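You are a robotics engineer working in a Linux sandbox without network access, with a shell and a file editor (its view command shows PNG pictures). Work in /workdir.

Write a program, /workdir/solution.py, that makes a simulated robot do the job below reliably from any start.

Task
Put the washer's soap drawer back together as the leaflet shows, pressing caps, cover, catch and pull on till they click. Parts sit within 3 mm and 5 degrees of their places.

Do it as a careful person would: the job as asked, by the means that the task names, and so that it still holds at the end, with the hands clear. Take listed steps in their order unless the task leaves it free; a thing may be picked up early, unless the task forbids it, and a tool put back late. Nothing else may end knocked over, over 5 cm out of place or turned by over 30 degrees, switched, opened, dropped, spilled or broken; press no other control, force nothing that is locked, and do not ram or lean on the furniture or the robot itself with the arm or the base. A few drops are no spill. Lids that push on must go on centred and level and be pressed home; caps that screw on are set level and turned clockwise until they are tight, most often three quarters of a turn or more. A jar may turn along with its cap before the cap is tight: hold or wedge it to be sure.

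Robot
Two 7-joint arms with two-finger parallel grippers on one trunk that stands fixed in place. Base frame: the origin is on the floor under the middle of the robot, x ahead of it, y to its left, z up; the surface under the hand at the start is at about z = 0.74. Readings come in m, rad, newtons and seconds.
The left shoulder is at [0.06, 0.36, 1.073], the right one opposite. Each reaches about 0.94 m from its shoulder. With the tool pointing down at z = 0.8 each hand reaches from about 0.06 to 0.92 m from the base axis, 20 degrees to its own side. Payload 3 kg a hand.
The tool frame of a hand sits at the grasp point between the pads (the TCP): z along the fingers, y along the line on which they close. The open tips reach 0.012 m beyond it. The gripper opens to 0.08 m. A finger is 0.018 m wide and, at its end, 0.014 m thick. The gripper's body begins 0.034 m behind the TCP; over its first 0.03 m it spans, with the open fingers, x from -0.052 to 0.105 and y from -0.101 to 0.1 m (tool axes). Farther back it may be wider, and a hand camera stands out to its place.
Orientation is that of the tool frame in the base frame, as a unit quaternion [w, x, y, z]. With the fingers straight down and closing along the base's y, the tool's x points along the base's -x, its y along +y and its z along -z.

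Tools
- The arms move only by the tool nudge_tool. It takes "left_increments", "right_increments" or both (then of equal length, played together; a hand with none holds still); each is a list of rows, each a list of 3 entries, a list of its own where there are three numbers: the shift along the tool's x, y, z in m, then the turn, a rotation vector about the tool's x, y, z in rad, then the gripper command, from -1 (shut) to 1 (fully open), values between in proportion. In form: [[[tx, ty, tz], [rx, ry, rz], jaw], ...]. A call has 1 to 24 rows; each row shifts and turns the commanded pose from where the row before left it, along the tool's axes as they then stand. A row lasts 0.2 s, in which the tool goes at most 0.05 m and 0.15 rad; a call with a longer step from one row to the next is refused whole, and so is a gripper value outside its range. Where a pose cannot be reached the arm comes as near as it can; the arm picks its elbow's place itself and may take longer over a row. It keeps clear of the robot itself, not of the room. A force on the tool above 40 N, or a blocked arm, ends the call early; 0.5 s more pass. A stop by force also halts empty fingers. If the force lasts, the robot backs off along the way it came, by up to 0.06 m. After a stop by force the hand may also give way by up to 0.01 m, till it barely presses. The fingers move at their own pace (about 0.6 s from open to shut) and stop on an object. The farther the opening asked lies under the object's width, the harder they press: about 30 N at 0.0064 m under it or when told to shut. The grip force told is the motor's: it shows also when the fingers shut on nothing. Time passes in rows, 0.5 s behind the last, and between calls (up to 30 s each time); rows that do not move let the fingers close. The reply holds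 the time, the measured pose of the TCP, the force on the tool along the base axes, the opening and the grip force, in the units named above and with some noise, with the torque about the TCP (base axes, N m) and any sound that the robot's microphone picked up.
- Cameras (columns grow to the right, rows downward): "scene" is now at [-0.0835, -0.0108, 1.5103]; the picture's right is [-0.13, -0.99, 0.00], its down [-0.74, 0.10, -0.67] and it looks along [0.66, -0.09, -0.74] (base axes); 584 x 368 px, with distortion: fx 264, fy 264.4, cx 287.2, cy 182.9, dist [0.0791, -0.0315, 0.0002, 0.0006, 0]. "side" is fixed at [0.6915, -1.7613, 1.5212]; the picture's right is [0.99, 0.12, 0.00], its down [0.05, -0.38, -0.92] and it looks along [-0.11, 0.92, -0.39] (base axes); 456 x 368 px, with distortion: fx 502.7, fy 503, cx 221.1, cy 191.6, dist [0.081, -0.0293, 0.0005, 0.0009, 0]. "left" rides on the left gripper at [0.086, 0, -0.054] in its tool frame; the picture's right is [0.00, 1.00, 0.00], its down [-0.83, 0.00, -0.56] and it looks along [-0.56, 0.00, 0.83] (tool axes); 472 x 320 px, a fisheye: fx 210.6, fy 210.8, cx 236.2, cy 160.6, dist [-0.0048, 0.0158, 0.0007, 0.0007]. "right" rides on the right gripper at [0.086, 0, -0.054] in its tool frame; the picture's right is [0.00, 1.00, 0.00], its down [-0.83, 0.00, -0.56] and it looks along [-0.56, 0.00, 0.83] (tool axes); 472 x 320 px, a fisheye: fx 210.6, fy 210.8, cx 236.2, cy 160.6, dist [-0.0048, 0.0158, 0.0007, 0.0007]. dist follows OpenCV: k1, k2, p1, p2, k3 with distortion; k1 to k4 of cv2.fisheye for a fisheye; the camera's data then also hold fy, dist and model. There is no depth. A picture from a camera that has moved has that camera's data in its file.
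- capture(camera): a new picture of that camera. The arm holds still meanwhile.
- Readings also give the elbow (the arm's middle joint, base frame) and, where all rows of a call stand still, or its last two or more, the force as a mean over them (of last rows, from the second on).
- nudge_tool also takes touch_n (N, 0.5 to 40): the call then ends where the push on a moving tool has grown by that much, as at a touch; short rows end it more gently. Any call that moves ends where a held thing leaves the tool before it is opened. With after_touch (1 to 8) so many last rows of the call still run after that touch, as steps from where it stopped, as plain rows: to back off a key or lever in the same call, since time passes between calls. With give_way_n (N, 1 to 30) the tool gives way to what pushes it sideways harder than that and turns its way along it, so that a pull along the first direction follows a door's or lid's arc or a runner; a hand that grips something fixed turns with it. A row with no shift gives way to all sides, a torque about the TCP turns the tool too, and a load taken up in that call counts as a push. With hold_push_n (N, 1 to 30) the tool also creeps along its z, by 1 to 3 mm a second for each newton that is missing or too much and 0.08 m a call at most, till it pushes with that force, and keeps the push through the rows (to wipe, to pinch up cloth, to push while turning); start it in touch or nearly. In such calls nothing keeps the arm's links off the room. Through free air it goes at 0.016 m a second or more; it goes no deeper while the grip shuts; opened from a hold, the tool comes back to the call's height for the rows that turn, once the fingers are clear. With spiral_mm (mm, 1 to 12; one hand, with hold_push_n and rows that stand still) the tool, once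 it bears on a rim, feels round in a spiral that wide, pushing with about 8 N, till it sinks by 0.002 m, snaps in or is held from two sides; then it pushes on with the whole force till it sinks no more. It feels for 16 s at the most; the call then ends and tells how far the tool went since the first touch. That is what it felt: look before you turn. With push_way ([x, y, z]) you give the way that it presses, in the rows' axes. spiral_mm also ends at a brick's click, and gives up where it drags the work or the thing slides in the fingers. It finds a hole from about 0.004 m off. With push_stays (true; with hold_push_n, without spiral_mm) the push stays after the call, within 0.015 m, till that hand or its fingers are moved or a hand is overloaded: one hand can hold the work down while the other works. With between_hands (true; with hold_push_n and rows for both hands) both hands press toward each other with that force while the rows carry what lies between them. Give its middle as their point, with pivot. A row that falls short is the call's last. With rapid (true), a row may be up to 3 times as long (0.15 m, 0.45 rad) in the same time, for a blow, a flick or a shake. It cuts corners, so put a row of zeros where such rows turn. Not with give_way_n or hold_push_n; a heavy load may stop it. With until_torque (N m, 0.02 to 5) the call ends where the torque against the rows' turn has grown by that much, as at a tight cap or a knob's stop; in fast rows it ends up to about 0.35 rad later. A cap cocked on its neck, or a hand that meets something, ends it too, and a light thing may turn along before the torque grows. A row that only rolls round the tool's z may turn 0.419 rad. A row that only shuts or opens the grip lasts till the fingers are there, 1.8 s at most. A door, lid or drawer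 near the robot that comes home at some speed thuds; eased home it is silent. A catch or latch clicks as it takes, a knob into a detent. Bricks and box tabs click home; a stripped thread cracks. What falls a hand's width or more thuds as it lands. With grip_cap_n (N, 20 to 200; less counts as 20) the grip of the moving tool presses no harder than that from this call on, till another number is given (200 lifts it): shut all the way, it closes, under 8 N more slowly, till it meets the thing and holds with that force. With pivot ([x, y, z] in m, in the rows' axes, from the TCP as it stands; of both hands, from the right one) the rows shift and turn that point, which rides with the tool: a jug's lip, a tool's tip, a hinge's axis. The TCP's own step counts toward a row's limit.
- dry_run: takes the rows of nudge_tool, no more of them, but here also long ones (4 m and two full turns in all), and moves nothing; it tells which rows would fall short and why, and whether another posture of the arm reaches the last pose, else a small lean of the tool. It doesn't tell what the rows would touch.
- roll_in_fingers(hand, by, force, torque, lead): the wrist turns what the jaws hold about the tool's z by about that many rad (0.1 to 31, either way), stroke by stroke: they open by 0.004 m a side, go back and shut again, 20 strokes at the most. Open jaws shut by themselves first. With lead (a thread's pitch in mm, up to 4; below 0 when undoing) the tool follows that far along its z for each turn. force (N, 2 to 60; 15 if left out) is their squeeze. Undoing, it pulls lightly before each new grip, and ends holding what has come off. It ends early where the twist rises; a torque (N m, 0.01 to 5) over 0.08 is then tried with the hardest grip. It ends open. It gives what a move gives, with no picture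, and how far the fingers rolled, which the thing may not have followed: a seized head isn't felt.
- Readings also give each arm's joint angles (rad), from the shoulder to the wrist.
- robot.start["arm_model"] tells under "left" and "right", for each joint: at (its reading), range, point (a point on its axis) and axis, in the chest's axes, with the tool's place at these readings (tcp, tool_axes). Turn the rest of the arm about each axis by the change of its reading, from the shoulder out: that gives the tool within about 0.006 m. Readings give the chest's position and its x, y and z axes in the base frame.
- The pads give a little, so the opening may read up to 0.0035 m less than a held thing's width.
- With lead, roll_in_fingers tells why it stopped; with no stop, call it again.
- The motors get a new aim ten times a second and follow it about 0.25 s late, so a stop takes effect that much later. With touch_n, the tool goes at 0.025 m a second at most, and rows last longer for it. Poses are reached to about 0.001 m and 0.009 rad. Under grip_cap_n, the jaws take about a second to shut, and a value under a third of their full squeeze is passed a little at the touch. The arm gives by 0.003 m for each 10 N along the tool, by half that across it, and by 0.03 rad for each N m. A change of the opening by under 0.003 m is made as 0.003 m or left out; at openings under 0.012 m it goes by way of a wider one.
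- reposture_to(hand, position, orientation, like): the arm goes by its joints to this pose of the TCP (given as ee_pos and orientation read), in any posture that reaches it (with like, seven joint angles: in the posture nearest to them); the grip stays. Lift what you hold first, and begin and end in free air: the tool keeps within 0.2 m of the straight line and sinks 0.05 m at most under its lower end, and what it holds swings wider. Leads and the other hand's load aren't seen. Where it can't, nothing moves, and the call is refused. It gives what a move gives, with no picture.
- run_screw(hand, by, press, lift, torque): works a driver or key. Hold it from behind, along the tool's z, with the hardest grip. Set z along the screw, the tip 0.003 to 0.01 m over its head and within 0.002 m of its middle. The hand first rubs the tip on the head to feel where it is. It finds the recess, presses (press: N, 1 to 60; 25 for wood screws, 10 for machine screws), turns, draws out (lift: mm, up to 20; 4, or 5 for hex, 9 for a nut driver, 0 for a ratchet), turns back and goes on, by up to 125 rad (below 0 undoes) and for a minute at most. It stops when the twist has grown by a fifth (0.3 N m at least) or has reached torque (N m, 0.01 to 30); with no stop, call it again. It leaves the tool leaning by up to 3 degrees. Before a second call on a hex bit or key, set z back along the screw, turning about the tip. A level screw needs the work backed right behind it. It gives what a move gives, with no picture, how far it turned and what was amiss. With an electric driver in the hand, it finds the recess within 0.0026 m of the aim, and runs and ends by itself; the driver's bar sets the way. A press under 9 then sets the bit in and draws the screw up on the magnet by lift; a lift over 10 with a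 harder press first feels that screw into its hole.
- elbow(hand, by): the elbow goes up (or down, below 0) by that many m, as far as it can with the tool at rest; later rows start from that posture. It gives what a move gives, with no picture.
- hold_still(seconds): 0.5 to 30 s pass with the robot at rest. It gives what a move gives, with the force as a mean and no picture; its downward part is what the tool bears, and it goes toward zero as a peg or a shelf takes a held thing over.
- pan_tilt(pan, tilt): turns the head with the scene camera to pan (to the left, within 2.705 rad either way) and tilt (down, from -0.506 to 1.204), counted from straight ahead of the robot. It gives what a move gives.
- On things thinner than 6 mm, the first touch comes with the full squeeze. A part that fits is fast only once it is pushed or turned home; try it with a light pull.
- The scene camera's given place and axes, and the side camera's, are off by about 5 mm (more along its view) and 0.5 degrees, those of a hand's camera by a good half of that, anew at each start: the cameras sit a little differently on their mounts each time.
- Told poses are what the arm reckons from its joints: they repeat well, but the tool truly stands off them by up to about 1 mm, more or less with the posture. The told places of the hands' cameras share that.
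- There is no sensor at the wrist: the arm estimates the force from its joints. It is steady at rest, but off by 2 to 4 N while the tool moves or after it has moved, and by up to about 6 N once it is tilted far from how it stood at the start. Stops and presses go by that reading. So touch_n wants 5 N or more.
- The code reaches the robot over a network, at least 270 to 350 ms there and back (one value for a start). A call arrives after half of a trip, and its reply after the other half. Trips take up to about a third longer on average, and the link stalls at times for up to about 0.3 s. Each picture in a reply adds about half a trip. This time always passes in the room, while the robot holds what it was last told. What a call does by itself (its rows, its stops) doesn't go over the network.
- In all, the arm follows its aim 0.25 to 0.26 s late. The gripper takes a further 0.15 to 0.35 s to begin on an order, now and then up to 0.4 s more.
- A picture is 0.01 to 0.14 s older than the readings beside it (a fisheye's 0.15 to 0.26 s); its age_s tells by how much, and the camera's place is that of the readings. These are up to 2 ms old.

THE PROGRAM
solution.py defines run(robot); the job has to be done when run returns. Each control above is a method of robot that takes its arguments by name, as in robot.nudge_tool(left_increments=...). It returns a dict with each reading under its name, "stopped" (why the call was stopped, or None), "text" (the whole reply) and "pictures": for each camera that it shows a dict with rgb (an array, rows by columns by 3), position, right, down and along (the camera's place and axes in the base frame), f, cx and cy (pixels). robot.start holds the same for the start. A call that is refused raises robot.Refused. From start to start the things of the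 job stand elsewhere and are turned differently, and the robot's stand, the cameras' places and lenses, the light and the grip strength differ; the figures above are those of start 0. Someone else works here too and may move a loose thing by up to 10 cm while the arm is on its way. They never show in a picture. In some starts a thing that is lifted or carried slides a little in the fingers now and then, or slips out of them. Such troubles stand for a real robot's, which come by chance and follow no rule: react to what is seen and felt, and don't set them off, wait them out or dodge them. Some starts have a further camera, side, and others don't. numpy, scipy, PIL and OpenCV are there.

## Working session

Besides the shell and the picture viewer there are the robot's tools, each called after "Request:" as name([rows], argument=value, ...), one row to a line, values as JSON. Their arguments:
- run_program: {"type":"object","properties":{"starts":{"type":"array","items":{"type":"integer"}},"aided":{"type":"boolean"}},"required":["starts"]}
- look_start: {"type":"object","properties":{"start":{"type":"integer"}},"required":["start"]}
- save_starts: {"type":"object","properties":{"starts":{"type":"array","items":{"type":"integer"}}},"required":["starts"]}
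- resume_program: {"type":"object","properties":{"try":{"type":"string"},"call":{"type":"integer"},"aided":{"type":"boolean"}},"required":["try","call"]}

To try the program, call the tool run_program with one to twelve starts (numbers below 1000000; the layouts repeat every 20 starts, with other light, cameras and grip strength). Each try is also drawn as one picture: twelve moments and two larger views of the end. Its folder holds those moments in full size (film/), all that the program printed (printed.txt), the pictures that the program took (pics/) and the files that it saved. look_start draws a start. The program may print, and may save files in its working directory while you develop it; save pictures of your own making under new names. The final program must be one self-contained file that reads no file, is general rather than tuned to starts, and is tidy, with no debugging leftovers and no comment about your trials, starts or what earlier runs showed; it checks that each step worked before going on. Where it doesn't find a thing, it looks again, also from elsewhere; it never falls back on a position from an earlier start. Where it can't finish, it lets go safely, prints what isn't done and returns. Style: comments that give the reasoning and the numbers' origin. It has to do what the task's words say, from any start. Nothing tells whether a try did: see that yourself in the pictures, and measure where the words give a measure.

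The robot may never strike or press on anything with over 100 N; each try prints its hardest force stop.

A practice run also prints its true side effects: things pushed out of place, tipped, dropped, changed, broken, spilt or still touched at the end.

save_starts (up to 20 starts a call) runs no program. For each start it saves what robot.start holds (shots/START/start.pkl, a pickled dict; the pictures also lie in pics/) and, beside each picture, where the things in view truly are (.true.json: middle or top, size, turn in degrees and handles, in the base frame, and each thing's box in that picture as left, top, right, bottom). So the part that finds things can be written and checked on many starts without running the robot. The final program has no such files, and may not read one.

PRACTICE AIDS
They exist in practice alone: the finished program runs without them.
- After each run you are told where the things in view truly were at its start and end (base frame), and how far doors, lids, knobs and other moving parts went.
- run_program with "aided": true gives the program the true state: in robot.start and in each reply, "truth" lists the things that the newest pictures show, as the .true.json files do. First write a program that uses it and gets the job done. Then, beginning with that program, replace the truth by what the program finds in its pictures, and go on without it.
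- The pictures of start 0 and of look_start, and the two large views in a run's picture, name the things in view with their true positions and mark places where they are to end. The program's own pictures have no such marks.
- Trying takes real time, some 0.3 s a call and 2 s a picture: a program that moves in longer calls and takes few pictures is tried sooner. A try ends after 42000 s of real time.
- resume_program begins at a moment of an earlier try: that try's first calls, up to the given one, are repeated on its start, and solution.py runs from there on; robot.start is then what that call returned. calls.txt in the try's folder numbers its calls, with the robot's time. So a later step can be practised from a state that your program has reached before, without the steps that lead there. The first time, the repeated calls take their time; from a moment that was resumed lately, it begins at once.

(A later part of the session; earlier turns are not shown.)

```bash
cd /workdir && cat src/c_parts.py src/d_fit.py
```

```text
# ----------------------------------------------------------------------------
# The drawer. Each part's frame lies under its foot, with z up as it is mounted; the body's x
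# points to the rail for the front panel. The sizes were measured in the cameras' pictures.
# ----------------------------------------------------------------------------

def ribs(x, y, along, depth, height):
    """A pair of guide ribs that stand out by depth along the x (0) or y (1) axis from (x, y)."""
    inner, outer = 2.3, 4.5
    if along == 0:
        return [box(x, x + depth, y + s * inner, y + s * outer, 0, height) for s in (-1, 1)]
    return [box(x + s * inner, x + s * outer, y, y + depth, 0, height) for s in (-1, 1)]


SHAPES = {
    "body": Shape(tub(120, 62.5, 2.5, 4, 52)
                  + ribs(117.5, 0, 0, -6, 46) + ribs(-117.5, 0, 0, 6, 46)
                  + ribs(31, 60, 1, -6, 46) + ribs(-31, -60, 1, 6, 46)
                  + [cylinder(75, 31, 7.3, 0, 15.5), cylinder(75, 31, 4.8, 0, 34),
                     box(-101.3, -83.3, -38, -24, 0, 35.5), box(-98.3, -86.3, -35.2, -26.8, 0, 44),
                     box(120, 125, -12, 12, 2.5, 50), box(125, 129, -22, 22, 2.5, 51)], main=5),
    "divider": Shape([box(-116, 116, -1.7, 1.7, 0, 46)]
                     + ribs(31, 1.5, 1, 6, 44) + ribs(-31, -1.5, 1, -6, 44), "grey"),
    "green": Shape([plate(1.8, 28, 0, 51, 3)], "green"),
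    "gate": Shape([plate(1.8, 28, 0, 44, 2), plate(1.8, 13, 20, 60, 6)], "orange"),
    "insert": Shape(tub(66, 28, 2.5, 2.5, 42)
                    + [box(18.5, 21.7, -27, 27, 0, 37), cylinder(-28.1, 0, 4.9, 0, 30)], "blue", main=5),
    "cover": Shape([box(-66, 66, -27.5, 27.5, 7.5, 10.3, 3), box(-22, 22, -3.5, 3.5, 8, 26, 1),
                    box(-63, 63, -25, 25, 0, 8, drawn=False)], "blue"),
    "catch": Shape([box(-15, 15, -10, 10, 12, 22, 4), box(-13, 13, -9, 9, 0, 13, 2)], "red", main=2),
    "cap": Shape([cylinder(0, 0, 9, 0, 27)], "purple"),
    "panel": Shape([box(-10, 10, -75, 75, 0, 71, 2), box(10, 27.7, -51.7, 51.7, 1, 21.7),
                    cylinder(19.3, 35, 2.8, 20, 31.5), cylinder(19.3, -35, 2.8, 20, 31.5)]),
    "pull": Shape([box(-8.5, 8.5, -52, 52, 0, 20, 4)], "silver"),
    "rack": Shape([box(-110, 110, -55, 55, 0, 6)], "orange"),
    "leaflet": Shape([box(-209, 209, -95, 95, 0, 1, drawn=False),
                      Prism([(-96, 0), (39, 265), (42, 265), (96, 0)], -210, 210, 0)], mesh=40 * MM),
}

# The leaflet's steps in their order: on which part each belongs, where in that part's frame (mm),
# and how far it slides from the first engagement to there.
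Seat = namedtuple("Seat", "base place travel")
SEATS = {"divider": Seat("body", (0, 0, 4), 44), "green": Seat("body", (31, 31, 4), 44),
         "gate": Seat("body", (-31, -31, 4), 44), "insert": Seat("body", (-42.5, 31, 4), 46),
         "cap1": Seat("insert", (-28.1, 0, 11.5), 18), "cap2": Seat("body", (75, 31, 15.5), 18),
         "cover": Seat("insert", (0, 0, 34.6), 7.5), "catch": Seat("body", (-92.3, -31, 35.5), 8.5),
         "panel": Seat("body", (130.5, 0, 0.5), 50), "pull": Seat("panel", (19.3, 0, 21.7), 10)}
CLICKING = ("cap", "cover", "catch", "pull")

# How many turns about its upright axis leave a part the same, where that is not two.
FOLD = {"body": 1, "leaflet": 1, "insert": 1, "panel": 1, "cap": 12}

# The sockets in a part's underside: their places along y, and how far from each the face is solid (mm).
SOCKETS = {"cap": ((0,), 7.2), "catch": ((0,), 7), "pull": ((-35, 35), 6)}

# Which of its own directions may point down when a part lies free, the usual one first.
UPRIGHT, OVER = (0, 0, -1), (0, 0, 1)
RESTS = {"divider": [UPRIGHT, (0, 1, 0)], "green": [(1, 0, 0)], "gate": [(1, 0, 0)],
         "insert": [UPRIGHT, (0, 1, 0), (0, -1, 0), OVER], "cover": [UPRIGHT, (0, 1, 2), OVER],
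         "catch": [UPRIGHT, (0, 1, 0), (1, 0, 0), OVER], "cap": [(1, 0, 0), UPRIGHT, OVER],
         "panel": [UPRIGHT, (-1, 0, 0), (1, 0, 0)], "pull": [UPRIGHT, (1, 0, 0), OVER]}


def kind(name):
    """The two caps are called cap1 and cap2."""
    return name.rstrip("12")


def shape_of(name):
    return SHAPES[kind(name)]


def twins(name):
    count = FOLD.get(kind(name), 2)
    return np.array([turn(z=2 * np.pi * i / count) for i in range(count)])


@lru_cache(None)
def rests(part):
    """The poses in which a part lies still on the plane z = 0, with its middle over the origin."""
    shape, poses = SHAPES[part], []
    planes = ConvexHull(shape.corners - shape.middle).equations
    for down in RESTS.get(part, [UPRIGHT]):
        for _ in range(4):          # it tips onto the face of its hull that lies under its middle
            *down, depth = planes[np.argmax(planes[:, :3] @ down / -planes[:, 3])]
        axis = np.cross(down, UPRIGHT) + [1e-6, 0, 0]
        R = turn(*unit(axis) * np.arccos(np.clip(-down[2], -1, 1)))
        poses.append(shift(z=-depth) @ R @ shift(*-shape.middle))
    return poses


# ----------------------------------------------------------------------------
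# Pictures, and fitting shapes to their edges.
# ----------------------------------------------------------------------------

BRIGHT = np.array([0.3, 0.5, 0.2])
# Mixes of red, green and blue that are 0 on anything grey or white and high on a part's colour.
TONES = {"green": (-0.6, 1.0, -0.4), "orange": (1.0, 0.0, -1.0), "blue": (-1.0, 0.3, 0.7),
         "red": (1.0, -0.6, -0.4), "purple": (0.4, -1.0, 0.6)}


class Picture:
    """One picture of a hand's fisheye camera."""

    def __init__(self, shot, hand, mounts):
        self.hand, self.mounts = hand, mounts
        self.hands = []             # (shape, pose) of what the robot itself hides
        axes = np.array([shot["right"], shot["down"], shot["along"]], float).T
        self.told = pose(shot["position"], Rotation.from_matrix(axes).as_matrix())
        self.tool = self.told @ inv(LENS)
        self.focal = np.array([shot["f"], shot.get("fy", shot["f"])])
        self.centre = np.array([shot["cx"], shot["cy"]])
        self.dist = np.asarray(shot["dist"], float)
        self.rgb = np.asarray(shot["rgb"], np.float32)
        self.size = np.array(self.rgb.shape[1::-1])
        # The table fills most of a picture and is grey: it gives the colour cast and exposure.
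        inner = self.rgb[:self.size[1] * 2 // 3:3, self.size[0] // 5:-self.size[0] // 5:3]
        inner = inner.reshape(-1, 3) + 1
        cast = np.median(inner / (inner @ BRIGHT)[:, None], axis=0)
        self.image = (self.rgb / cast).astype(np.float32)
        self.smooth = {}
        self.slip = np.eye(4)

    @property
    def camera(self):
        """Where the camera truly is: the told place, its mount's error and this picture's own."""
        return self.told @ self.mounts[self.hand] @ self.slip

    def pixels(self, points):
        """Pixels of points given in the camera's own axes."""
        r = np.hypot(points[..., 0], points[..., 1]) + 1e-12
        angle = np.arctan2(r, points[..., 2])
        bent = angle * np.polyval(np.r_[self.dist[::-1], 1], angle * angle)
        return self.centre + self.focal * points[..., :2] * (bent / r)[..., None]

    def project(self, points):
        return self.pixels(apply(inv(self.camera), points))

    def rays(self, pixels):
        flat = (np.asarray(pixels, float) - self.centre) / self.focal
        bent = np.linalg.norm(flat, axis=-1) + 1e-12
        angle = bent
        for _ in range(6):
            angle = bent / np.polyval(np.r_[self.dist[::-1], 1], angle * angle)
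        own = np.concatenate([flat * (np.sin(angle) / bent)[..., None], np.cos(angle)[..., None]], -1)
        return own @ self.camera[:3, :3].T

    def inside(self, pixels, margin=3):
        """Within the frame and within the lens's circle, which spans the picture's width."""
        return (np.all((pixels > margin) & (pixels < self.size - 1 - margin), -1)
                & (np.linalg.norm(pixels - self.centre, axis=-1) < self.size[0] / 2 - 4 - margin))

    def shows(self, points, solids):
        """Which of these points lie in the picture and behind none of the solids."""
        seen = self.inside(self.project(points))
        for shape, T in solids:
            seen &= shape.first_hit(apply(inv(T), self.camera[:3, 3]), apply(inv(T), points)) > 0.995
        return seen

    @cached_property
    def open(self):
        """1 at the pixels that show the room rather than the robot's hands, else 0."""
        pixels = np.moveaxis(np.mgrid[:self.size[1]:4, :self.size[0]:4][::-1], 0, -1) + 1.5
        seen = self.shows(self.camera[:3, 3] + self.rays(pixels.reshape(-1, 2)), self.hands)
        mask = cv2.erode(seen.reshape(pixels.shape[:2]).astype(np.float32), np.ones((3, 3)))
        return cv2.resize(mask, tuple(self.size))

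    def sample(self, pixels, blur=0.5):
        if blur not in self.smooth:
            self.smooth[blur] = cv2.GaussianBlur(self.image, (0, 0), blur)
        flat = np.ascontiguousarray(pixels, np.float32).reshape(len(pixels), -1, 2)
        values = cv2.remap(self.smooth[blur], flat, None, cv2.INTER_CUBIC, borderMode=cv2.BORDER_REPLICATE)
        return values.reshape(pixels.shape[:-1] + (3,))


class Outline:
    """The edges of a shape at a pose that a picture should show, with what to expect at each.

    Light comes from above, so a top face is brighter than what adjoins it. A coloured part has
    more of its colour than what lies behind it, and a white part is brighter than the table.
    """

    def __init__(self, shape, T, picture, others=(), pitch=1.5):
        eye = apply(inv(T), picture.camera[:3, 3])
        sight = unit(eye - shape.points)
        f1, f2 = np.sum(shape.face1 * sight, 1), np.sum(shape.face2 * sight, 1)
        up = T[2, :3]
        rim = (f1 > 0) != (f2 > 0)
        first = np.where(rim, f1 > 0, shape.face1 @ up > shape.face2 @ up)[:, None]
        face, other = np.where(first, shape.face1, shape.face2), np.where(first, shape.face2, shape.face1)
        square = np.sum(face * other, 1) < 0.5
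        top = (face @ up > 0.7) & square
        keep = np.flatnonzero(rim | (top & (f1 > 0) & (f2 > 0)))
        pixels = picture.project(apply(T, shape.points[keep]))
        keep, pixels = keep[picture.inside(pixels)], pixels[picture.inside(pixels)]
        cells = np.c_[np.floor(pixels / pitch), shape.edge[keep]] @ [1, 1e3, 1e6]
        keep = keep[np.sort(np.unique(cells, return_index=True)[1])]

        points, sight = shape.points[keep], sight[keep]
        across = unit(np.cross(shape.tangents[keep], sight))
        outward = np.where(rim[keep, None], face[keep] + other[keep], other[keep])
        across *= np.sign(np.sum(across * outward, 1))[:, None]
        seen = shape.first_hit(eye, points + 0.05 * MM * (face[keep] + other[keep])) > 0.999
        behind = shape.first_hit(eye, points + 0.4 * MM * across) < np.inf
        world = apply(T, points + 0.4 * MM * across)
        light_behind = np.zeros(len(keep), bool)
        for blocker, B in others:
            hit = blocker.first_hit(apply(inv(B), picture.camera[:3, 3]), apply(inv(B), world))
            seen &= hit > 0.995
            light_behind |= hit < np.inf
        free, top = rim[keep] & ~behind, top[keep]

        mix = np.zeros((len(keep), 3))
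        mix[top] = BRIGHT
        either = np.zeros(len(keep), bool)
        if shape.tone in TONES:
            mix[free] = TONES[shape.tone]
        elif shape.tone == "white":
            mix[free] = BRIGHT
            either = free & light_behind & ~top
        else:
            mix[free] = BRIGHT
            either = free & (light_behind | ~top)
        use = seen & mix.any(1)
        self.picture, self.index = picture, keep[use]
        self.points, self.across, self.mix = points[use], across[use], mix[use]
        self.either, self.free, self.top = either[use], free[use], top[use]
        self.tangents, self.edge = shape.tangents[self.index], shape.edge[self.index]

    def __len__(self):
        return len(self.index)

    def in_picture(self, T):
        """The pixels of the edge points and the unit normals there, pointing outward."""
        to_camera = inv(self.picture.camera) @ T
        at, ahead, out = (self.picture.pixels(apply(to_camera, self.points + 0.1 * MM * d))
                          for d in (0, self.tangents, self.across))
        normal = unit((ahead - at)[:, ::-1] * [1, -1])
        return at, normal * np.sign(np.sum(normal * (out - at), 1))[:, None]

    def measure(self, T, reach):
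        """Finds the nearest fitting edge within reach pixels: (pixels, normals, contrast)."""
        at, normal = self.in_picture(T)
        offsets = np.arange(-reach - 1, reach + 1.01, 0.5)
        colours = self.picture.sample(at[:, None] + offsets[:, None] * normal[:, None])
        profile = np.einsum("nkc,nc->nk", colours, self.mix)
        # Neighbours on one straight edge are averaged against the grain.
        joined = (self.edge[1:] == self.edge[:-1]) & (np.linalg.norm(np.diff(at, axis=0), axis=1) < 6)
        for _ in range(2):
            flow = np.diff(profile, axis=0) * joined[:, None] / 3
            profile[:-1] += flow
            profile[1:] -= flow
        drop = profile[:, :-2] - profile[:, 2:]
        drop[self.either] = np.abs(drop[self.either])
        before, here, after = drop[:, :-2], drop[:, 1:-1], drop[:, 2:]
        offsets = offsets[2:-2]
        merit = np.where((here >= before) & (here > after), np.sqrt(np.maximum(here, 0)), 0)
        best = np.argmax(merit * np.exp(-0.5 * (offsets / (0.7 * reach)) ** 2), 1)
        row = np.arange(len(at))
        a, b, c = before[row, best], here[row, best], after[row, best]
        offset = offsets[best] + 0.25 * (a - c) / np.minimum(a - 2 * b + c, -1e-6)
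        found = merit[row, best] > 0
        return at + np.where(found, offset, 0)[:, None] * normal, normal, np.where(found, b, 0)


def edge_rows(outline, T, targets, normals):
    """Misses in pixels, and how they change with a step of the shape and of the camera."""
    picture = outline.picture
    to_camera = inv(picture.camera) @ T
    points = apply(to_camera, outline.points)
    at = picture.pixels(points)
    slope = np.stack([np.sum((picture.pixels(points + 1e-5 * d) - at) * normals, 1) / 1e-5
                      for d in np.eye(3)], 1)
    own = slope @ to_camera[:3, :3]
    return (np.sum((targets - at) * normals, 1), np.c_[own, np.cross(outline.points, own)],
            -np.c_[slope, np.cross(points, slope)])


def edge_weights(miss, contrast, reach):
    """Faint edges count less, and far-off ones (something else's) not at all."""
    near = np.clip(1 - (miss / max(1.5, reach)) ** 2, 0, 1) ** 2
    return near * np.clip((contrast - 1.5) / 8, 0, 1)


class Guess:
    """A pose that is to be fitted, and how far (mm, degrees) it may be off along a frame's axes."""

    def __init__(self, name, T, spread, frame=None):
        self.name, self.shape, self.prior, self.T = name, shape_of(name), T, T
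        C = inv(T) @ (shift(*apply(T, self.shape.middle)) if frame is None else frame)
        R = C[:3, :3].T
        self.root = np.block([[R, R @ np.cross(C[:3, 3], np.eye(3))], [np.zeros((3, 3)), R]])
        self.root /= (np.array(spread) * np.repeat([MM, DEG], 3))[:, None]
        self.found, self.sought = [], []        # for each picture: how many of its edge points

    @property
    def support(self):
        """The share of the expected edges that the pictures show; a handful of them proves little."""
        return np.sum(self.found) / (np.sum(self.sought) + 15)


def adjust(guesses, pictures, blockers, reaches=(8, 5, 3, 2, 2), slack=None, mount=None):
    """Fits poses to the edges in pictures by reweighted least squares.

    blockers lists for each picture the other (shape, pose) that may hide something. Each picture's
    camera may shift by its slack (mm); with mount, that hand's camera is calibrated as well.
    """
    first = 6 * len(guesses)
    size = first + 6 * len(pictures) + 6
    slack = [0.2] * len(pictures) if slack is None else slack
    for picture in pictures:
        picture.slip = np.eye(4)
    for reach in reaches:
        H, g = np.zeros((size, size)), np.zeros(size)

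        def pull(at, root, off):
            H[at:at + 6, at:at + 6] += root.T @ root
            g[at:at + 6] -= root.T @ root @ off

        for i, guess in enumerate(guesses):
            pull(6 * i, guess.root, step_between(guess.prior, guess.T))
            guess.found, guess.sought = np.zeros((2, len(pictures)))
            rest = [(b.shape, b.T) for b in guesses if b is not guess]
            for j, picture in enumerate(pictures):
                outline = Outline(guess.shape, guess.T, picture, rest + blockers[j])
                if len(outline) < 4:
                    continue
                targets, normals, contrast = outline.measure(guess.T, reach)
                miss, of_shape, of_camera = edge_rows(outline, guess.T, targets, normals)
                weight = edge_weights(miss, contrast, reach)
                J = np.zeros((len(miss), size))
                J[:, 6 * i:6 * i + 6], J[:, first + 6 * j:first + 6 * j + 6] = of_shape, of_camera
                J[:, -6:] = of_camera * (picture.hand == mount)
                H += J.T @ (J * weight[:, None])
                g += J.T @ (weight * miss)
                guess.found[j], guess.sought[j] = weight.sum(), len(weight)
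        for j, picture in enumerate(pictures):
            pull(first + 6 * j, np.diag(np.repeat([1 / MM, 5 / DEG], 3)) / slack[j],
                 step_between(np.eye(4), picture.slip))
        mounts = pictures[0].mounts
        pull(size - 6, np.diag(np.repeat([1 / (3 * MM), 1 / (0.4 * DEG)], 3)),
             step_between(np.eye(4), mounts.get(mount, np.eye(4))))
        steps = np.linalg.solve(H, g).reshape(-1, 6)
        for guess, step in zip(guesses, steps):
            guess.T = nudged(guess.T, step)
        for picture, step in zip(pictures, steps[len(guesses):]):
            picture.slip = nudged(picture.slip, step)
        if mount:
            mounts[mount] = nudged(mounts[mount], steps[-1])
```

```bash
cd /workdir && cat src/e_arm.py src/f_move.py
```

```text
# ----------------------------------------------------------------------------
# The hands' shape and the arms' kinematics.
# ----------------------------------------------------------------------------

DOWN = turn(y=np.pi)                        # the fingers point straight down
LENS = pose((0.086, 0, -0.054), np.array([[0, 1, 0], [-0.8268, 0, -0.5625], [-0.5625, 0, 0.8268]]).T)
TIP = 12 * MM                               # the fingers reach this far beyond the TCP
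PAD = 3.5 * MM                              # the middle of the pads lies this far beyond it
WIDEST = 80 * MM
LINK = 75 * MM                              # the radius of the arm's links

# The palm, the box on its back, the camera on its stalk, and the wrist with its knob.
PALM = Shape([Prism([(-34, -19), (-34, 19), (-100, 32), (-100, -32)], -102, 102, 1, False),
              box(-55, -25, -17, 17, -81, -42, drawn=False),
              Prism([(-72, 25), (-90, 25), (-46, 94), (-56, 108), (-68, 114), (-84, 100)], -14, 14, 1, False),
              box(-46, 46, -46, 46, -210, -100, 30, False), box(-28, 28, -87, 87, -160, -105, 20, False)],
             mesh=10 * MM)
CHIN = Shape(PALM.prisms[:1], mesh=10 * MM)        # what a hand's own camera sees of it


@lru_cache(None)
def fingers_at(half):
    """Both fingers, half mm from the middle: 14 mm thick at the pads, 26 mm farther back."""
    pad = [(0, 12), (14, 12), (14, -5), (0, -5)]
    shank = [(3, -5), (14, -5), (26, -22), (26, -35), (3, -35)]
    return Shape([Prism([(side * (half + y), z) for y, z in outline], -wide, wide, 0, False)
                  for side in (-1, 1) for outline, wide in ((pad, 9), (shank, 10.5))], mesh=3 * MM)


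def fingers(opening):
    return fingers_at(round(opening / MM) / 2)


def viewpoint(target, heading, slope, distance, aside=0.0):
    """The tool's pose whose camera sees the target along a heading and down by a slope."""
    eye = target - distance * (turn(z=heading) @ turn(y=slope))[:3, 0]
    T = turn(z=heading + aside) @ turn(y=slope - np.arcsin(LENS[2, 2])) @ DOWN
    return shift(*(eye - T[:3, :3] @ LENS[:3, 3])) @ T


class Arm:
    """Kinematics from robot.start["arm_model"], for many postures at once."""

    STRETCHED = 0.55        # the elbow's reading where the arm is all but straight

    def __init__(self, model, chest):
        self.at, self.range = np.array(model["at"]), np.array(model["range"])
        self.points, self.axes = apply(chest, model["point"]), unit(np.array(model["axis"]) @ chest[:3, :3].T)
        axes = Rotation.from_matrix(np.array(model["tool_axes"]).T).as_matrix()
        self.tool = chest @ pose(model["tcp"], axes)
        self.range[3, 0] = self.STRETCHED
        self.shoulder = self.points[0]

    def frames(self, q):
        """The tool's poses and the joints' points and axes at postures q (n x 7)."""
        R, t = np.tile(np.eye(3), (len(q), 1, 1)), np.zeros((len(q), 3))
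        points, axes = [], []
        for point, axis, angle in zip(self.points, self.axes, (q - self.at).T):
            points.append(R @ point + t)
            axes.append(R @ axis)
            K = np.cross(np.eye(3), axis)
            R = R @ (np.eye(3) + np.sin(angle)[:, None, None] * K + (1 - np.cos(angle))[:, None, None] * K @ K)
            t = points[-1] - R @ point
        T = np.tile(np.eye(4), (len(q), 1, 1))
        T[:, :3, :3], T[:, :3, 3] = R, t
        return T @ self.tool, np.stack(points, 1), np.stack(axes, 1)

    def solve(self, targets, seed=None):
        """Postures with the elbow up for these poses, and the room (rad) left to the joints' ends.

        The room is below 0 where a pose is out of reach.
        """
        targets = np.asarray(targets).reshape(-1, 4, 4)
        q = np.tile(self.at if seed is None else seed, (len(targets), 1))
        if seed is None:
            out, now = targets[:, :2, 3] - self.shoulder[:2], self.tool[:2, 3] - self.shoulder[:2]
            q[:, 0] += self.axes[0, 2] * (heading_of(out.T) - heading_of(now))
            T, _, axes = self.frames(q)
            D = np.swapaxes(T[:, :3, :3], 1, 2) @ targets[:, :3, :3]
            roll = np.arctan2(D[:, 1, 0] - D[:, 0, 1], D[:, 0, 0] + D[:, 1, 1])
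            q[:, 6] += roll * np.sum(axes[:, 6] * T[:, :3, 2], 1)
        for damping in np.r_[np.full(12, 1e-2), np.full(12, 1e-3), np.full(4, 1e-5)]:
            T, points, axes = self.frames(q)
            twist = Rotation.from_matrix(targets[:, :3, :3] @ np.swapaxes(T[:, :3, :3], 1, 2)).as_rotvec()
            miss = np.c_[targets[:, :3, 3] - T[:, :3, 3], 0.3 * twist]
            J = np.concatenate([np.cross(axes, T[:, None, :3, 3] - points), 0.3 * axes], 2)
            wish = -q * [0, 0, 0.3, 0, 0, 0, 0] * (damping > 1e-4)
            rest = miss - np.einsum("njk,nj->nk", J, wish)
            square = np.swapaxes(J, 1, 2) @ J + damping * np.eye(6)
            q += np.clip(wish + (J @ np.linalg.solve(square, rest[..., None]))[..., 0], -0.4, 0.4)
            q[:, :6] = np.clip(q[:, :6], *self.range[:6].T)
        if seed is None:
            q[:, 6] = self.range[6].mean() + wrap(q[:, 6] - self.range[6].mean())
        room = np.minimum(q - self.range[:, 0], self.range[:, 1] - q).min(1)
        return q, np.where(np.linalg.norm(miss, axis=1) < 1 * MM, room, -1)

    def balls(self, q):
        """Middles of balls of radius LINK that fill the upper arm, the forearm and the wrist."""
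        _, points, axes = self.frames(np.reshape(q, (-1, 7)))
        shoulder, elbow, wrist = points[:, 0], points[:, 3], points[:, 4]
        last = points[:, 6] + axes[:, 6] * np.sum((wrist - points[:, 6]) * axes[:, 6], 1)[:, None]
        return np.concatenate([np.linspace(shoulder, elbow, 4, endpoint=False, axis=1),
                               np.linspace(elbow, wrist, 7, axis=1), last[:, None]], 1)


# ----------------------------------------------------------------------------
# Moving the hands through what is known of the room.
# ----------------------------------------------------------------------------

ROW = 0.2                   # seconds
FAR = 30 * MM               # more room between the arms than this is not told apart
EASE = 0.06                 # rad that a planned posture keeps from the joints' ends
CRUISE = 85 * MM            # over the tallest part (71 mm), wherever it may have been moved to

# A part in a hand: the grip that was planned, and the tool's pose in the part's frame as last seen.
Load = namedtuple("Load", "name grip grasp")


class Trouble(Exception):
    """Something did not go as planned: look round and take the step up again."""


def other(hand):
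    return HANDS[hand == "left"]


@lru_cache(4)
def relief_of(things, table):
    return Relief([(shape_of(name), np.reshape(T, (4, 4))) for name, T in things], table)


class Hands:
    """Both arms, what they hold, and the things that they have to keep clear of."""

    def __init__(self, robot):
        self.robot, self.state = robot, robot.start
        chest = pose(self.state["chest position"], np.array(self.state["chest axes"]).T)
        self.arms = {hand: Arm(self.state["arm_model"][hand], chest) for hand in HANDS}
        self.asked = dict.fromkeys(HANDS, WIDEST)
        self.held = dict.fromkeys(HANDS)
        self.things = {}                # poses of what stands in the room
        self.table = 0.74               # as the task tells it, until the body has been measured
        self.mounts = {hand: np.eye(4) for hand in HANDS}
        self.clicks = 0

    def tool(self, hand):
        w, *xyz = self.state[hand + "_orientation"]
        return pose(self.state[hand + "_ee_pos"], Rotation.from_quat([*xyz, w]).as_matrix())

    def joints(self, hand):
        return np.array(self.state[hand + "_joint angles"])

    def opening(self, hand):
        return self.state[hand + "_opening"]

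    def picture(self, hand):
        shot = self.robot.capture(camera=hand)["pictures"][hand]
        picture = Picture(shot, hand, self.mounts)
        picture.hands = [(CHIN, picture.tool), (fingers(self.opening(hand)), picture.tool),
                         *self.solids(other(hand), self.tool(other(hand)))[:2]]
        return picture

    def home(self, hand):
        """High up beside the arm's own shoulder, out of the other arm's way."""
        return shift(0.42, 1.6 * self.arms[hand].shoulder[1], self.table + 0.28) @ DOWN

    # -- room ----------------------------------------------------------------

    def relief(self, **changed):
        """The relief of the things, with some of them elsewhere or (None) gone."""
        things = {**self.things, **changed}
        return relief_of(tuple((name, tuple(T.flat)) for name, T in things.items() if T is not None), self.table)

    def solids(self, hand, T):
        """The shapes and poses of a hand with what it holds, for one pose of the tool or many."""
        load = self.held[hand]
        return [(PALM, T), (fingers(self.opening(hand)), T)] + (
            [(shape_of(load.name), T @ inv(load.grasp))] if load else [])

    def height(self, hand, T):
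        return min(apply(B, shape.corners)[:, 2].min() for shape, B in self.solids(hand, T)) - self.table

    def clearance(self, hand, poses, margin):
        relief = self.relief()
        return np.min([relief.clearance(shape, B, margin) for shape, B in self.solids(hand, np.array(poses))], 0)

    def link_room(self, hand, postures):
        """The gap between the arm's links and the table or the leaflet at each posture."""
        balls = self.arms[hand].balls(postures)
        gaps = balls[..., 2] - self.table
        if "leaflet" in self.things:
            own = apply(inv(self.things["leaflet"]), balls.reshape(-1, 3))
            gaps = np.minimum(gaps, SHAPES["leaflet"].distance(own).reshape(gaps.shape))
        return gaps.min(1) - LINK

    def stance(self, hand, q=None, T=None):
        """The balls of an arm and the solids of its hand, as they stand or at another posture."""
        if q is None:
            q, T = self.joints(hand), self.tool(hand)
        return self.arms[hand].balls(q)[0], self.solids(hand, T)

    @staticmethod
    def arm_room(one, two):
        """The least gap between two arms, given by their stances."""
        gaps = [np.linalg.norm(one[0][:, None] - two[0], axis=2).min() - 2 * LINK]
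        for (_, solids), (balls, _) in ((one, two), (two, one)):
            gaps += [shape.distance(apply(inv(T), balls)).min() - LINK for shape, T in solids]
        return min(gaps + [gap(a, A, b, B, FAR) for a, A in one[1] for b, B in two[1]])

    # -- moves ---------------------------------------------------------------

    def play(self, hand, steps, **guard):
        """Sends steps as rows; True if the robot stopped before their end."""
        jaw = float(np.clip(2 * self.asked[hand] / WIDEST - 1, -1, 1))
        rows = [[[float(v) for v in step[:3]], [float(v) for v in step[3:]], jaw] for step in steps]
        for first in range(0, len(rows), 24):
            self.state = self.robot.nudge_tool(**{hand + "_increments": rows[first:first + 24]}, **guard)
            self.clicks += "snap" in str(self.state.get("heard"))
            for side, load in self.held.items():
                if load and self.opening(side) < 0.4 * load.grip.width:
                    self.held[side] = None
                    self.things[load.name] = self.tool(side) @ inv(load.grasp)
                    raise Trouble("the part slipped out of the fingers")
            if self.state["stopped"]:
                return True
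        return False

    def steps(self, poses, speed):
        """Even steps through the poses; the turn's pace goes with the speed (m/s)."""
        spin = min(0.14, 5 * speed * ROW)
        spans = [apart(A, B) for A, B in zip(poses, poses[1:])]
        marks = np.cumsum([0] + [max(far / (speed * ROW), angle / spin, 1e-6) for far, angle in spans])
        at = np.interp(np.linspace(0, marks[-1], int(marks[-1]) + 2), marks, np.arange(len(poses)))
        legs = np.minimum(at.astype(int), len(poses) - 2)
        path = [between(poses[leg], poses[leg + 1], a - leg) for leg, a in zip(legs, at)]
        return [step_between(A, B) for A, B in zip(path, path[1:])]

    def line(self, hand, goal, speed=0.06):
        if self.play(hand, self.steps([self.tool(hand), goal], speed)):
            raise Trouble("the hand was stopped")

    def feel(self, hand, goal, touch=6, speed=0.025):
        """Goes straight toward a pose; True if the hand met something (touch, in N) on the way."""
        return self.play(hand, self.steps([self.tool(hand), goal], speed), touch_n=touch)

    def lift(self, hand, by):
        self.line(hand, raised(self.tool(hand), by))

    def jaws(self, hand, opening):
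        self.asked[hand] = min(opening, WIDEST)
        self.play(hand, [np.zeros(6)])

    def ways(self, hand, goal):
        """Paths to a pose as (postures, poses, their middle part), the plainest first.

        A path goes straight up, across and straight down. Across, it follows even turns of the
        joints, which keeps them in range.
        """
        arm, start, home = self.arms[hand], self.tool(hand), self.home(hand)
        q_goal, _ = arm.solve(goal)
        for by_home in (False, True):
            for level in (CRUISE, 0.14, 0.22, 0.32):
                up, down = ([raised(T, z) for z in np.linspace(0, max(0, level - self.height(hand, T)), 8)]
                            for T in (start, goal))
                q_up, _ = arm.solve(up, self.joints(hand))
                q_down, room = arm.solve(down[::-1], q_goal[0])
                if room.min() >= 0:
                    stops = [q_up[-1], *(arm.solve(home)[0] if by_home else []), q_down[0]]
                    q = np.vstack([np.linspace(a, b, 3 + int(np.abs(b - a).max() / 0.04))[1:]
                                   for a, b in zip(stops, stops[1:])])
                    across = list(arm.frames(q)[0])
                    yield np.vstack([q_up, q, q_down]), up + across + down[::-1], across

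    def clear_way(self, hand, goal):
        """The first path that keeps 12 mm from the things and 25 mm from the other arm.

        Where one of its ends is tighter than that, the path may be as tight.
        """
        others = self.stance(other(hand))
        for postures, poses, across in self.ways(hand, goal):
            links = self.link_room(hand, postures)
            if self.clearance(hand, across, 12).min() < 10 * MM or links.min() < min(links[0], links[-1], 0.015) - MM:
                continue
            ends = [self.arm_room(self.stance(hand, postures[i], poses[i]), others) for i in (0, -1)]
            if ends[1] > 0 and all(self.arm_room(self.stance(hand, q, T), others) > min(*ends, 25 * MM) - 2 * MM
                                   for q, T in zip(postures, poses)):
                return poses
        return None

    def follow(self, hand, poses):
        if poses is None:
            raise Trouble("no clear way")
        if self.play(hand, self.steps(poses, 0.15 if self.held[hand] else 0.2)):
            raise Trouble("the hand was stopped on its way")
        if apart(self.tool(hand), poses[-1])[0] > 5 * MM:
            self.line(hand, poses[-1])
            if apart(self.tool(hand), poses[-1])[0] > 5 * MM:
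                raise Trouble("the hand fell short of its goal")

    def park(self, hand):
        if apart(self.tool(hand), self.home(hand))[0] > 0.02:
            self.follow(hand, self.clear_way(hand, self.home(hand)))

    def travel(self, hand, goal):
        """Goes to a pose through free air, after the other hand has made way."""
        self.park(other(hand))
        self.follow(hand, self.clear_way(hand, goal))
```

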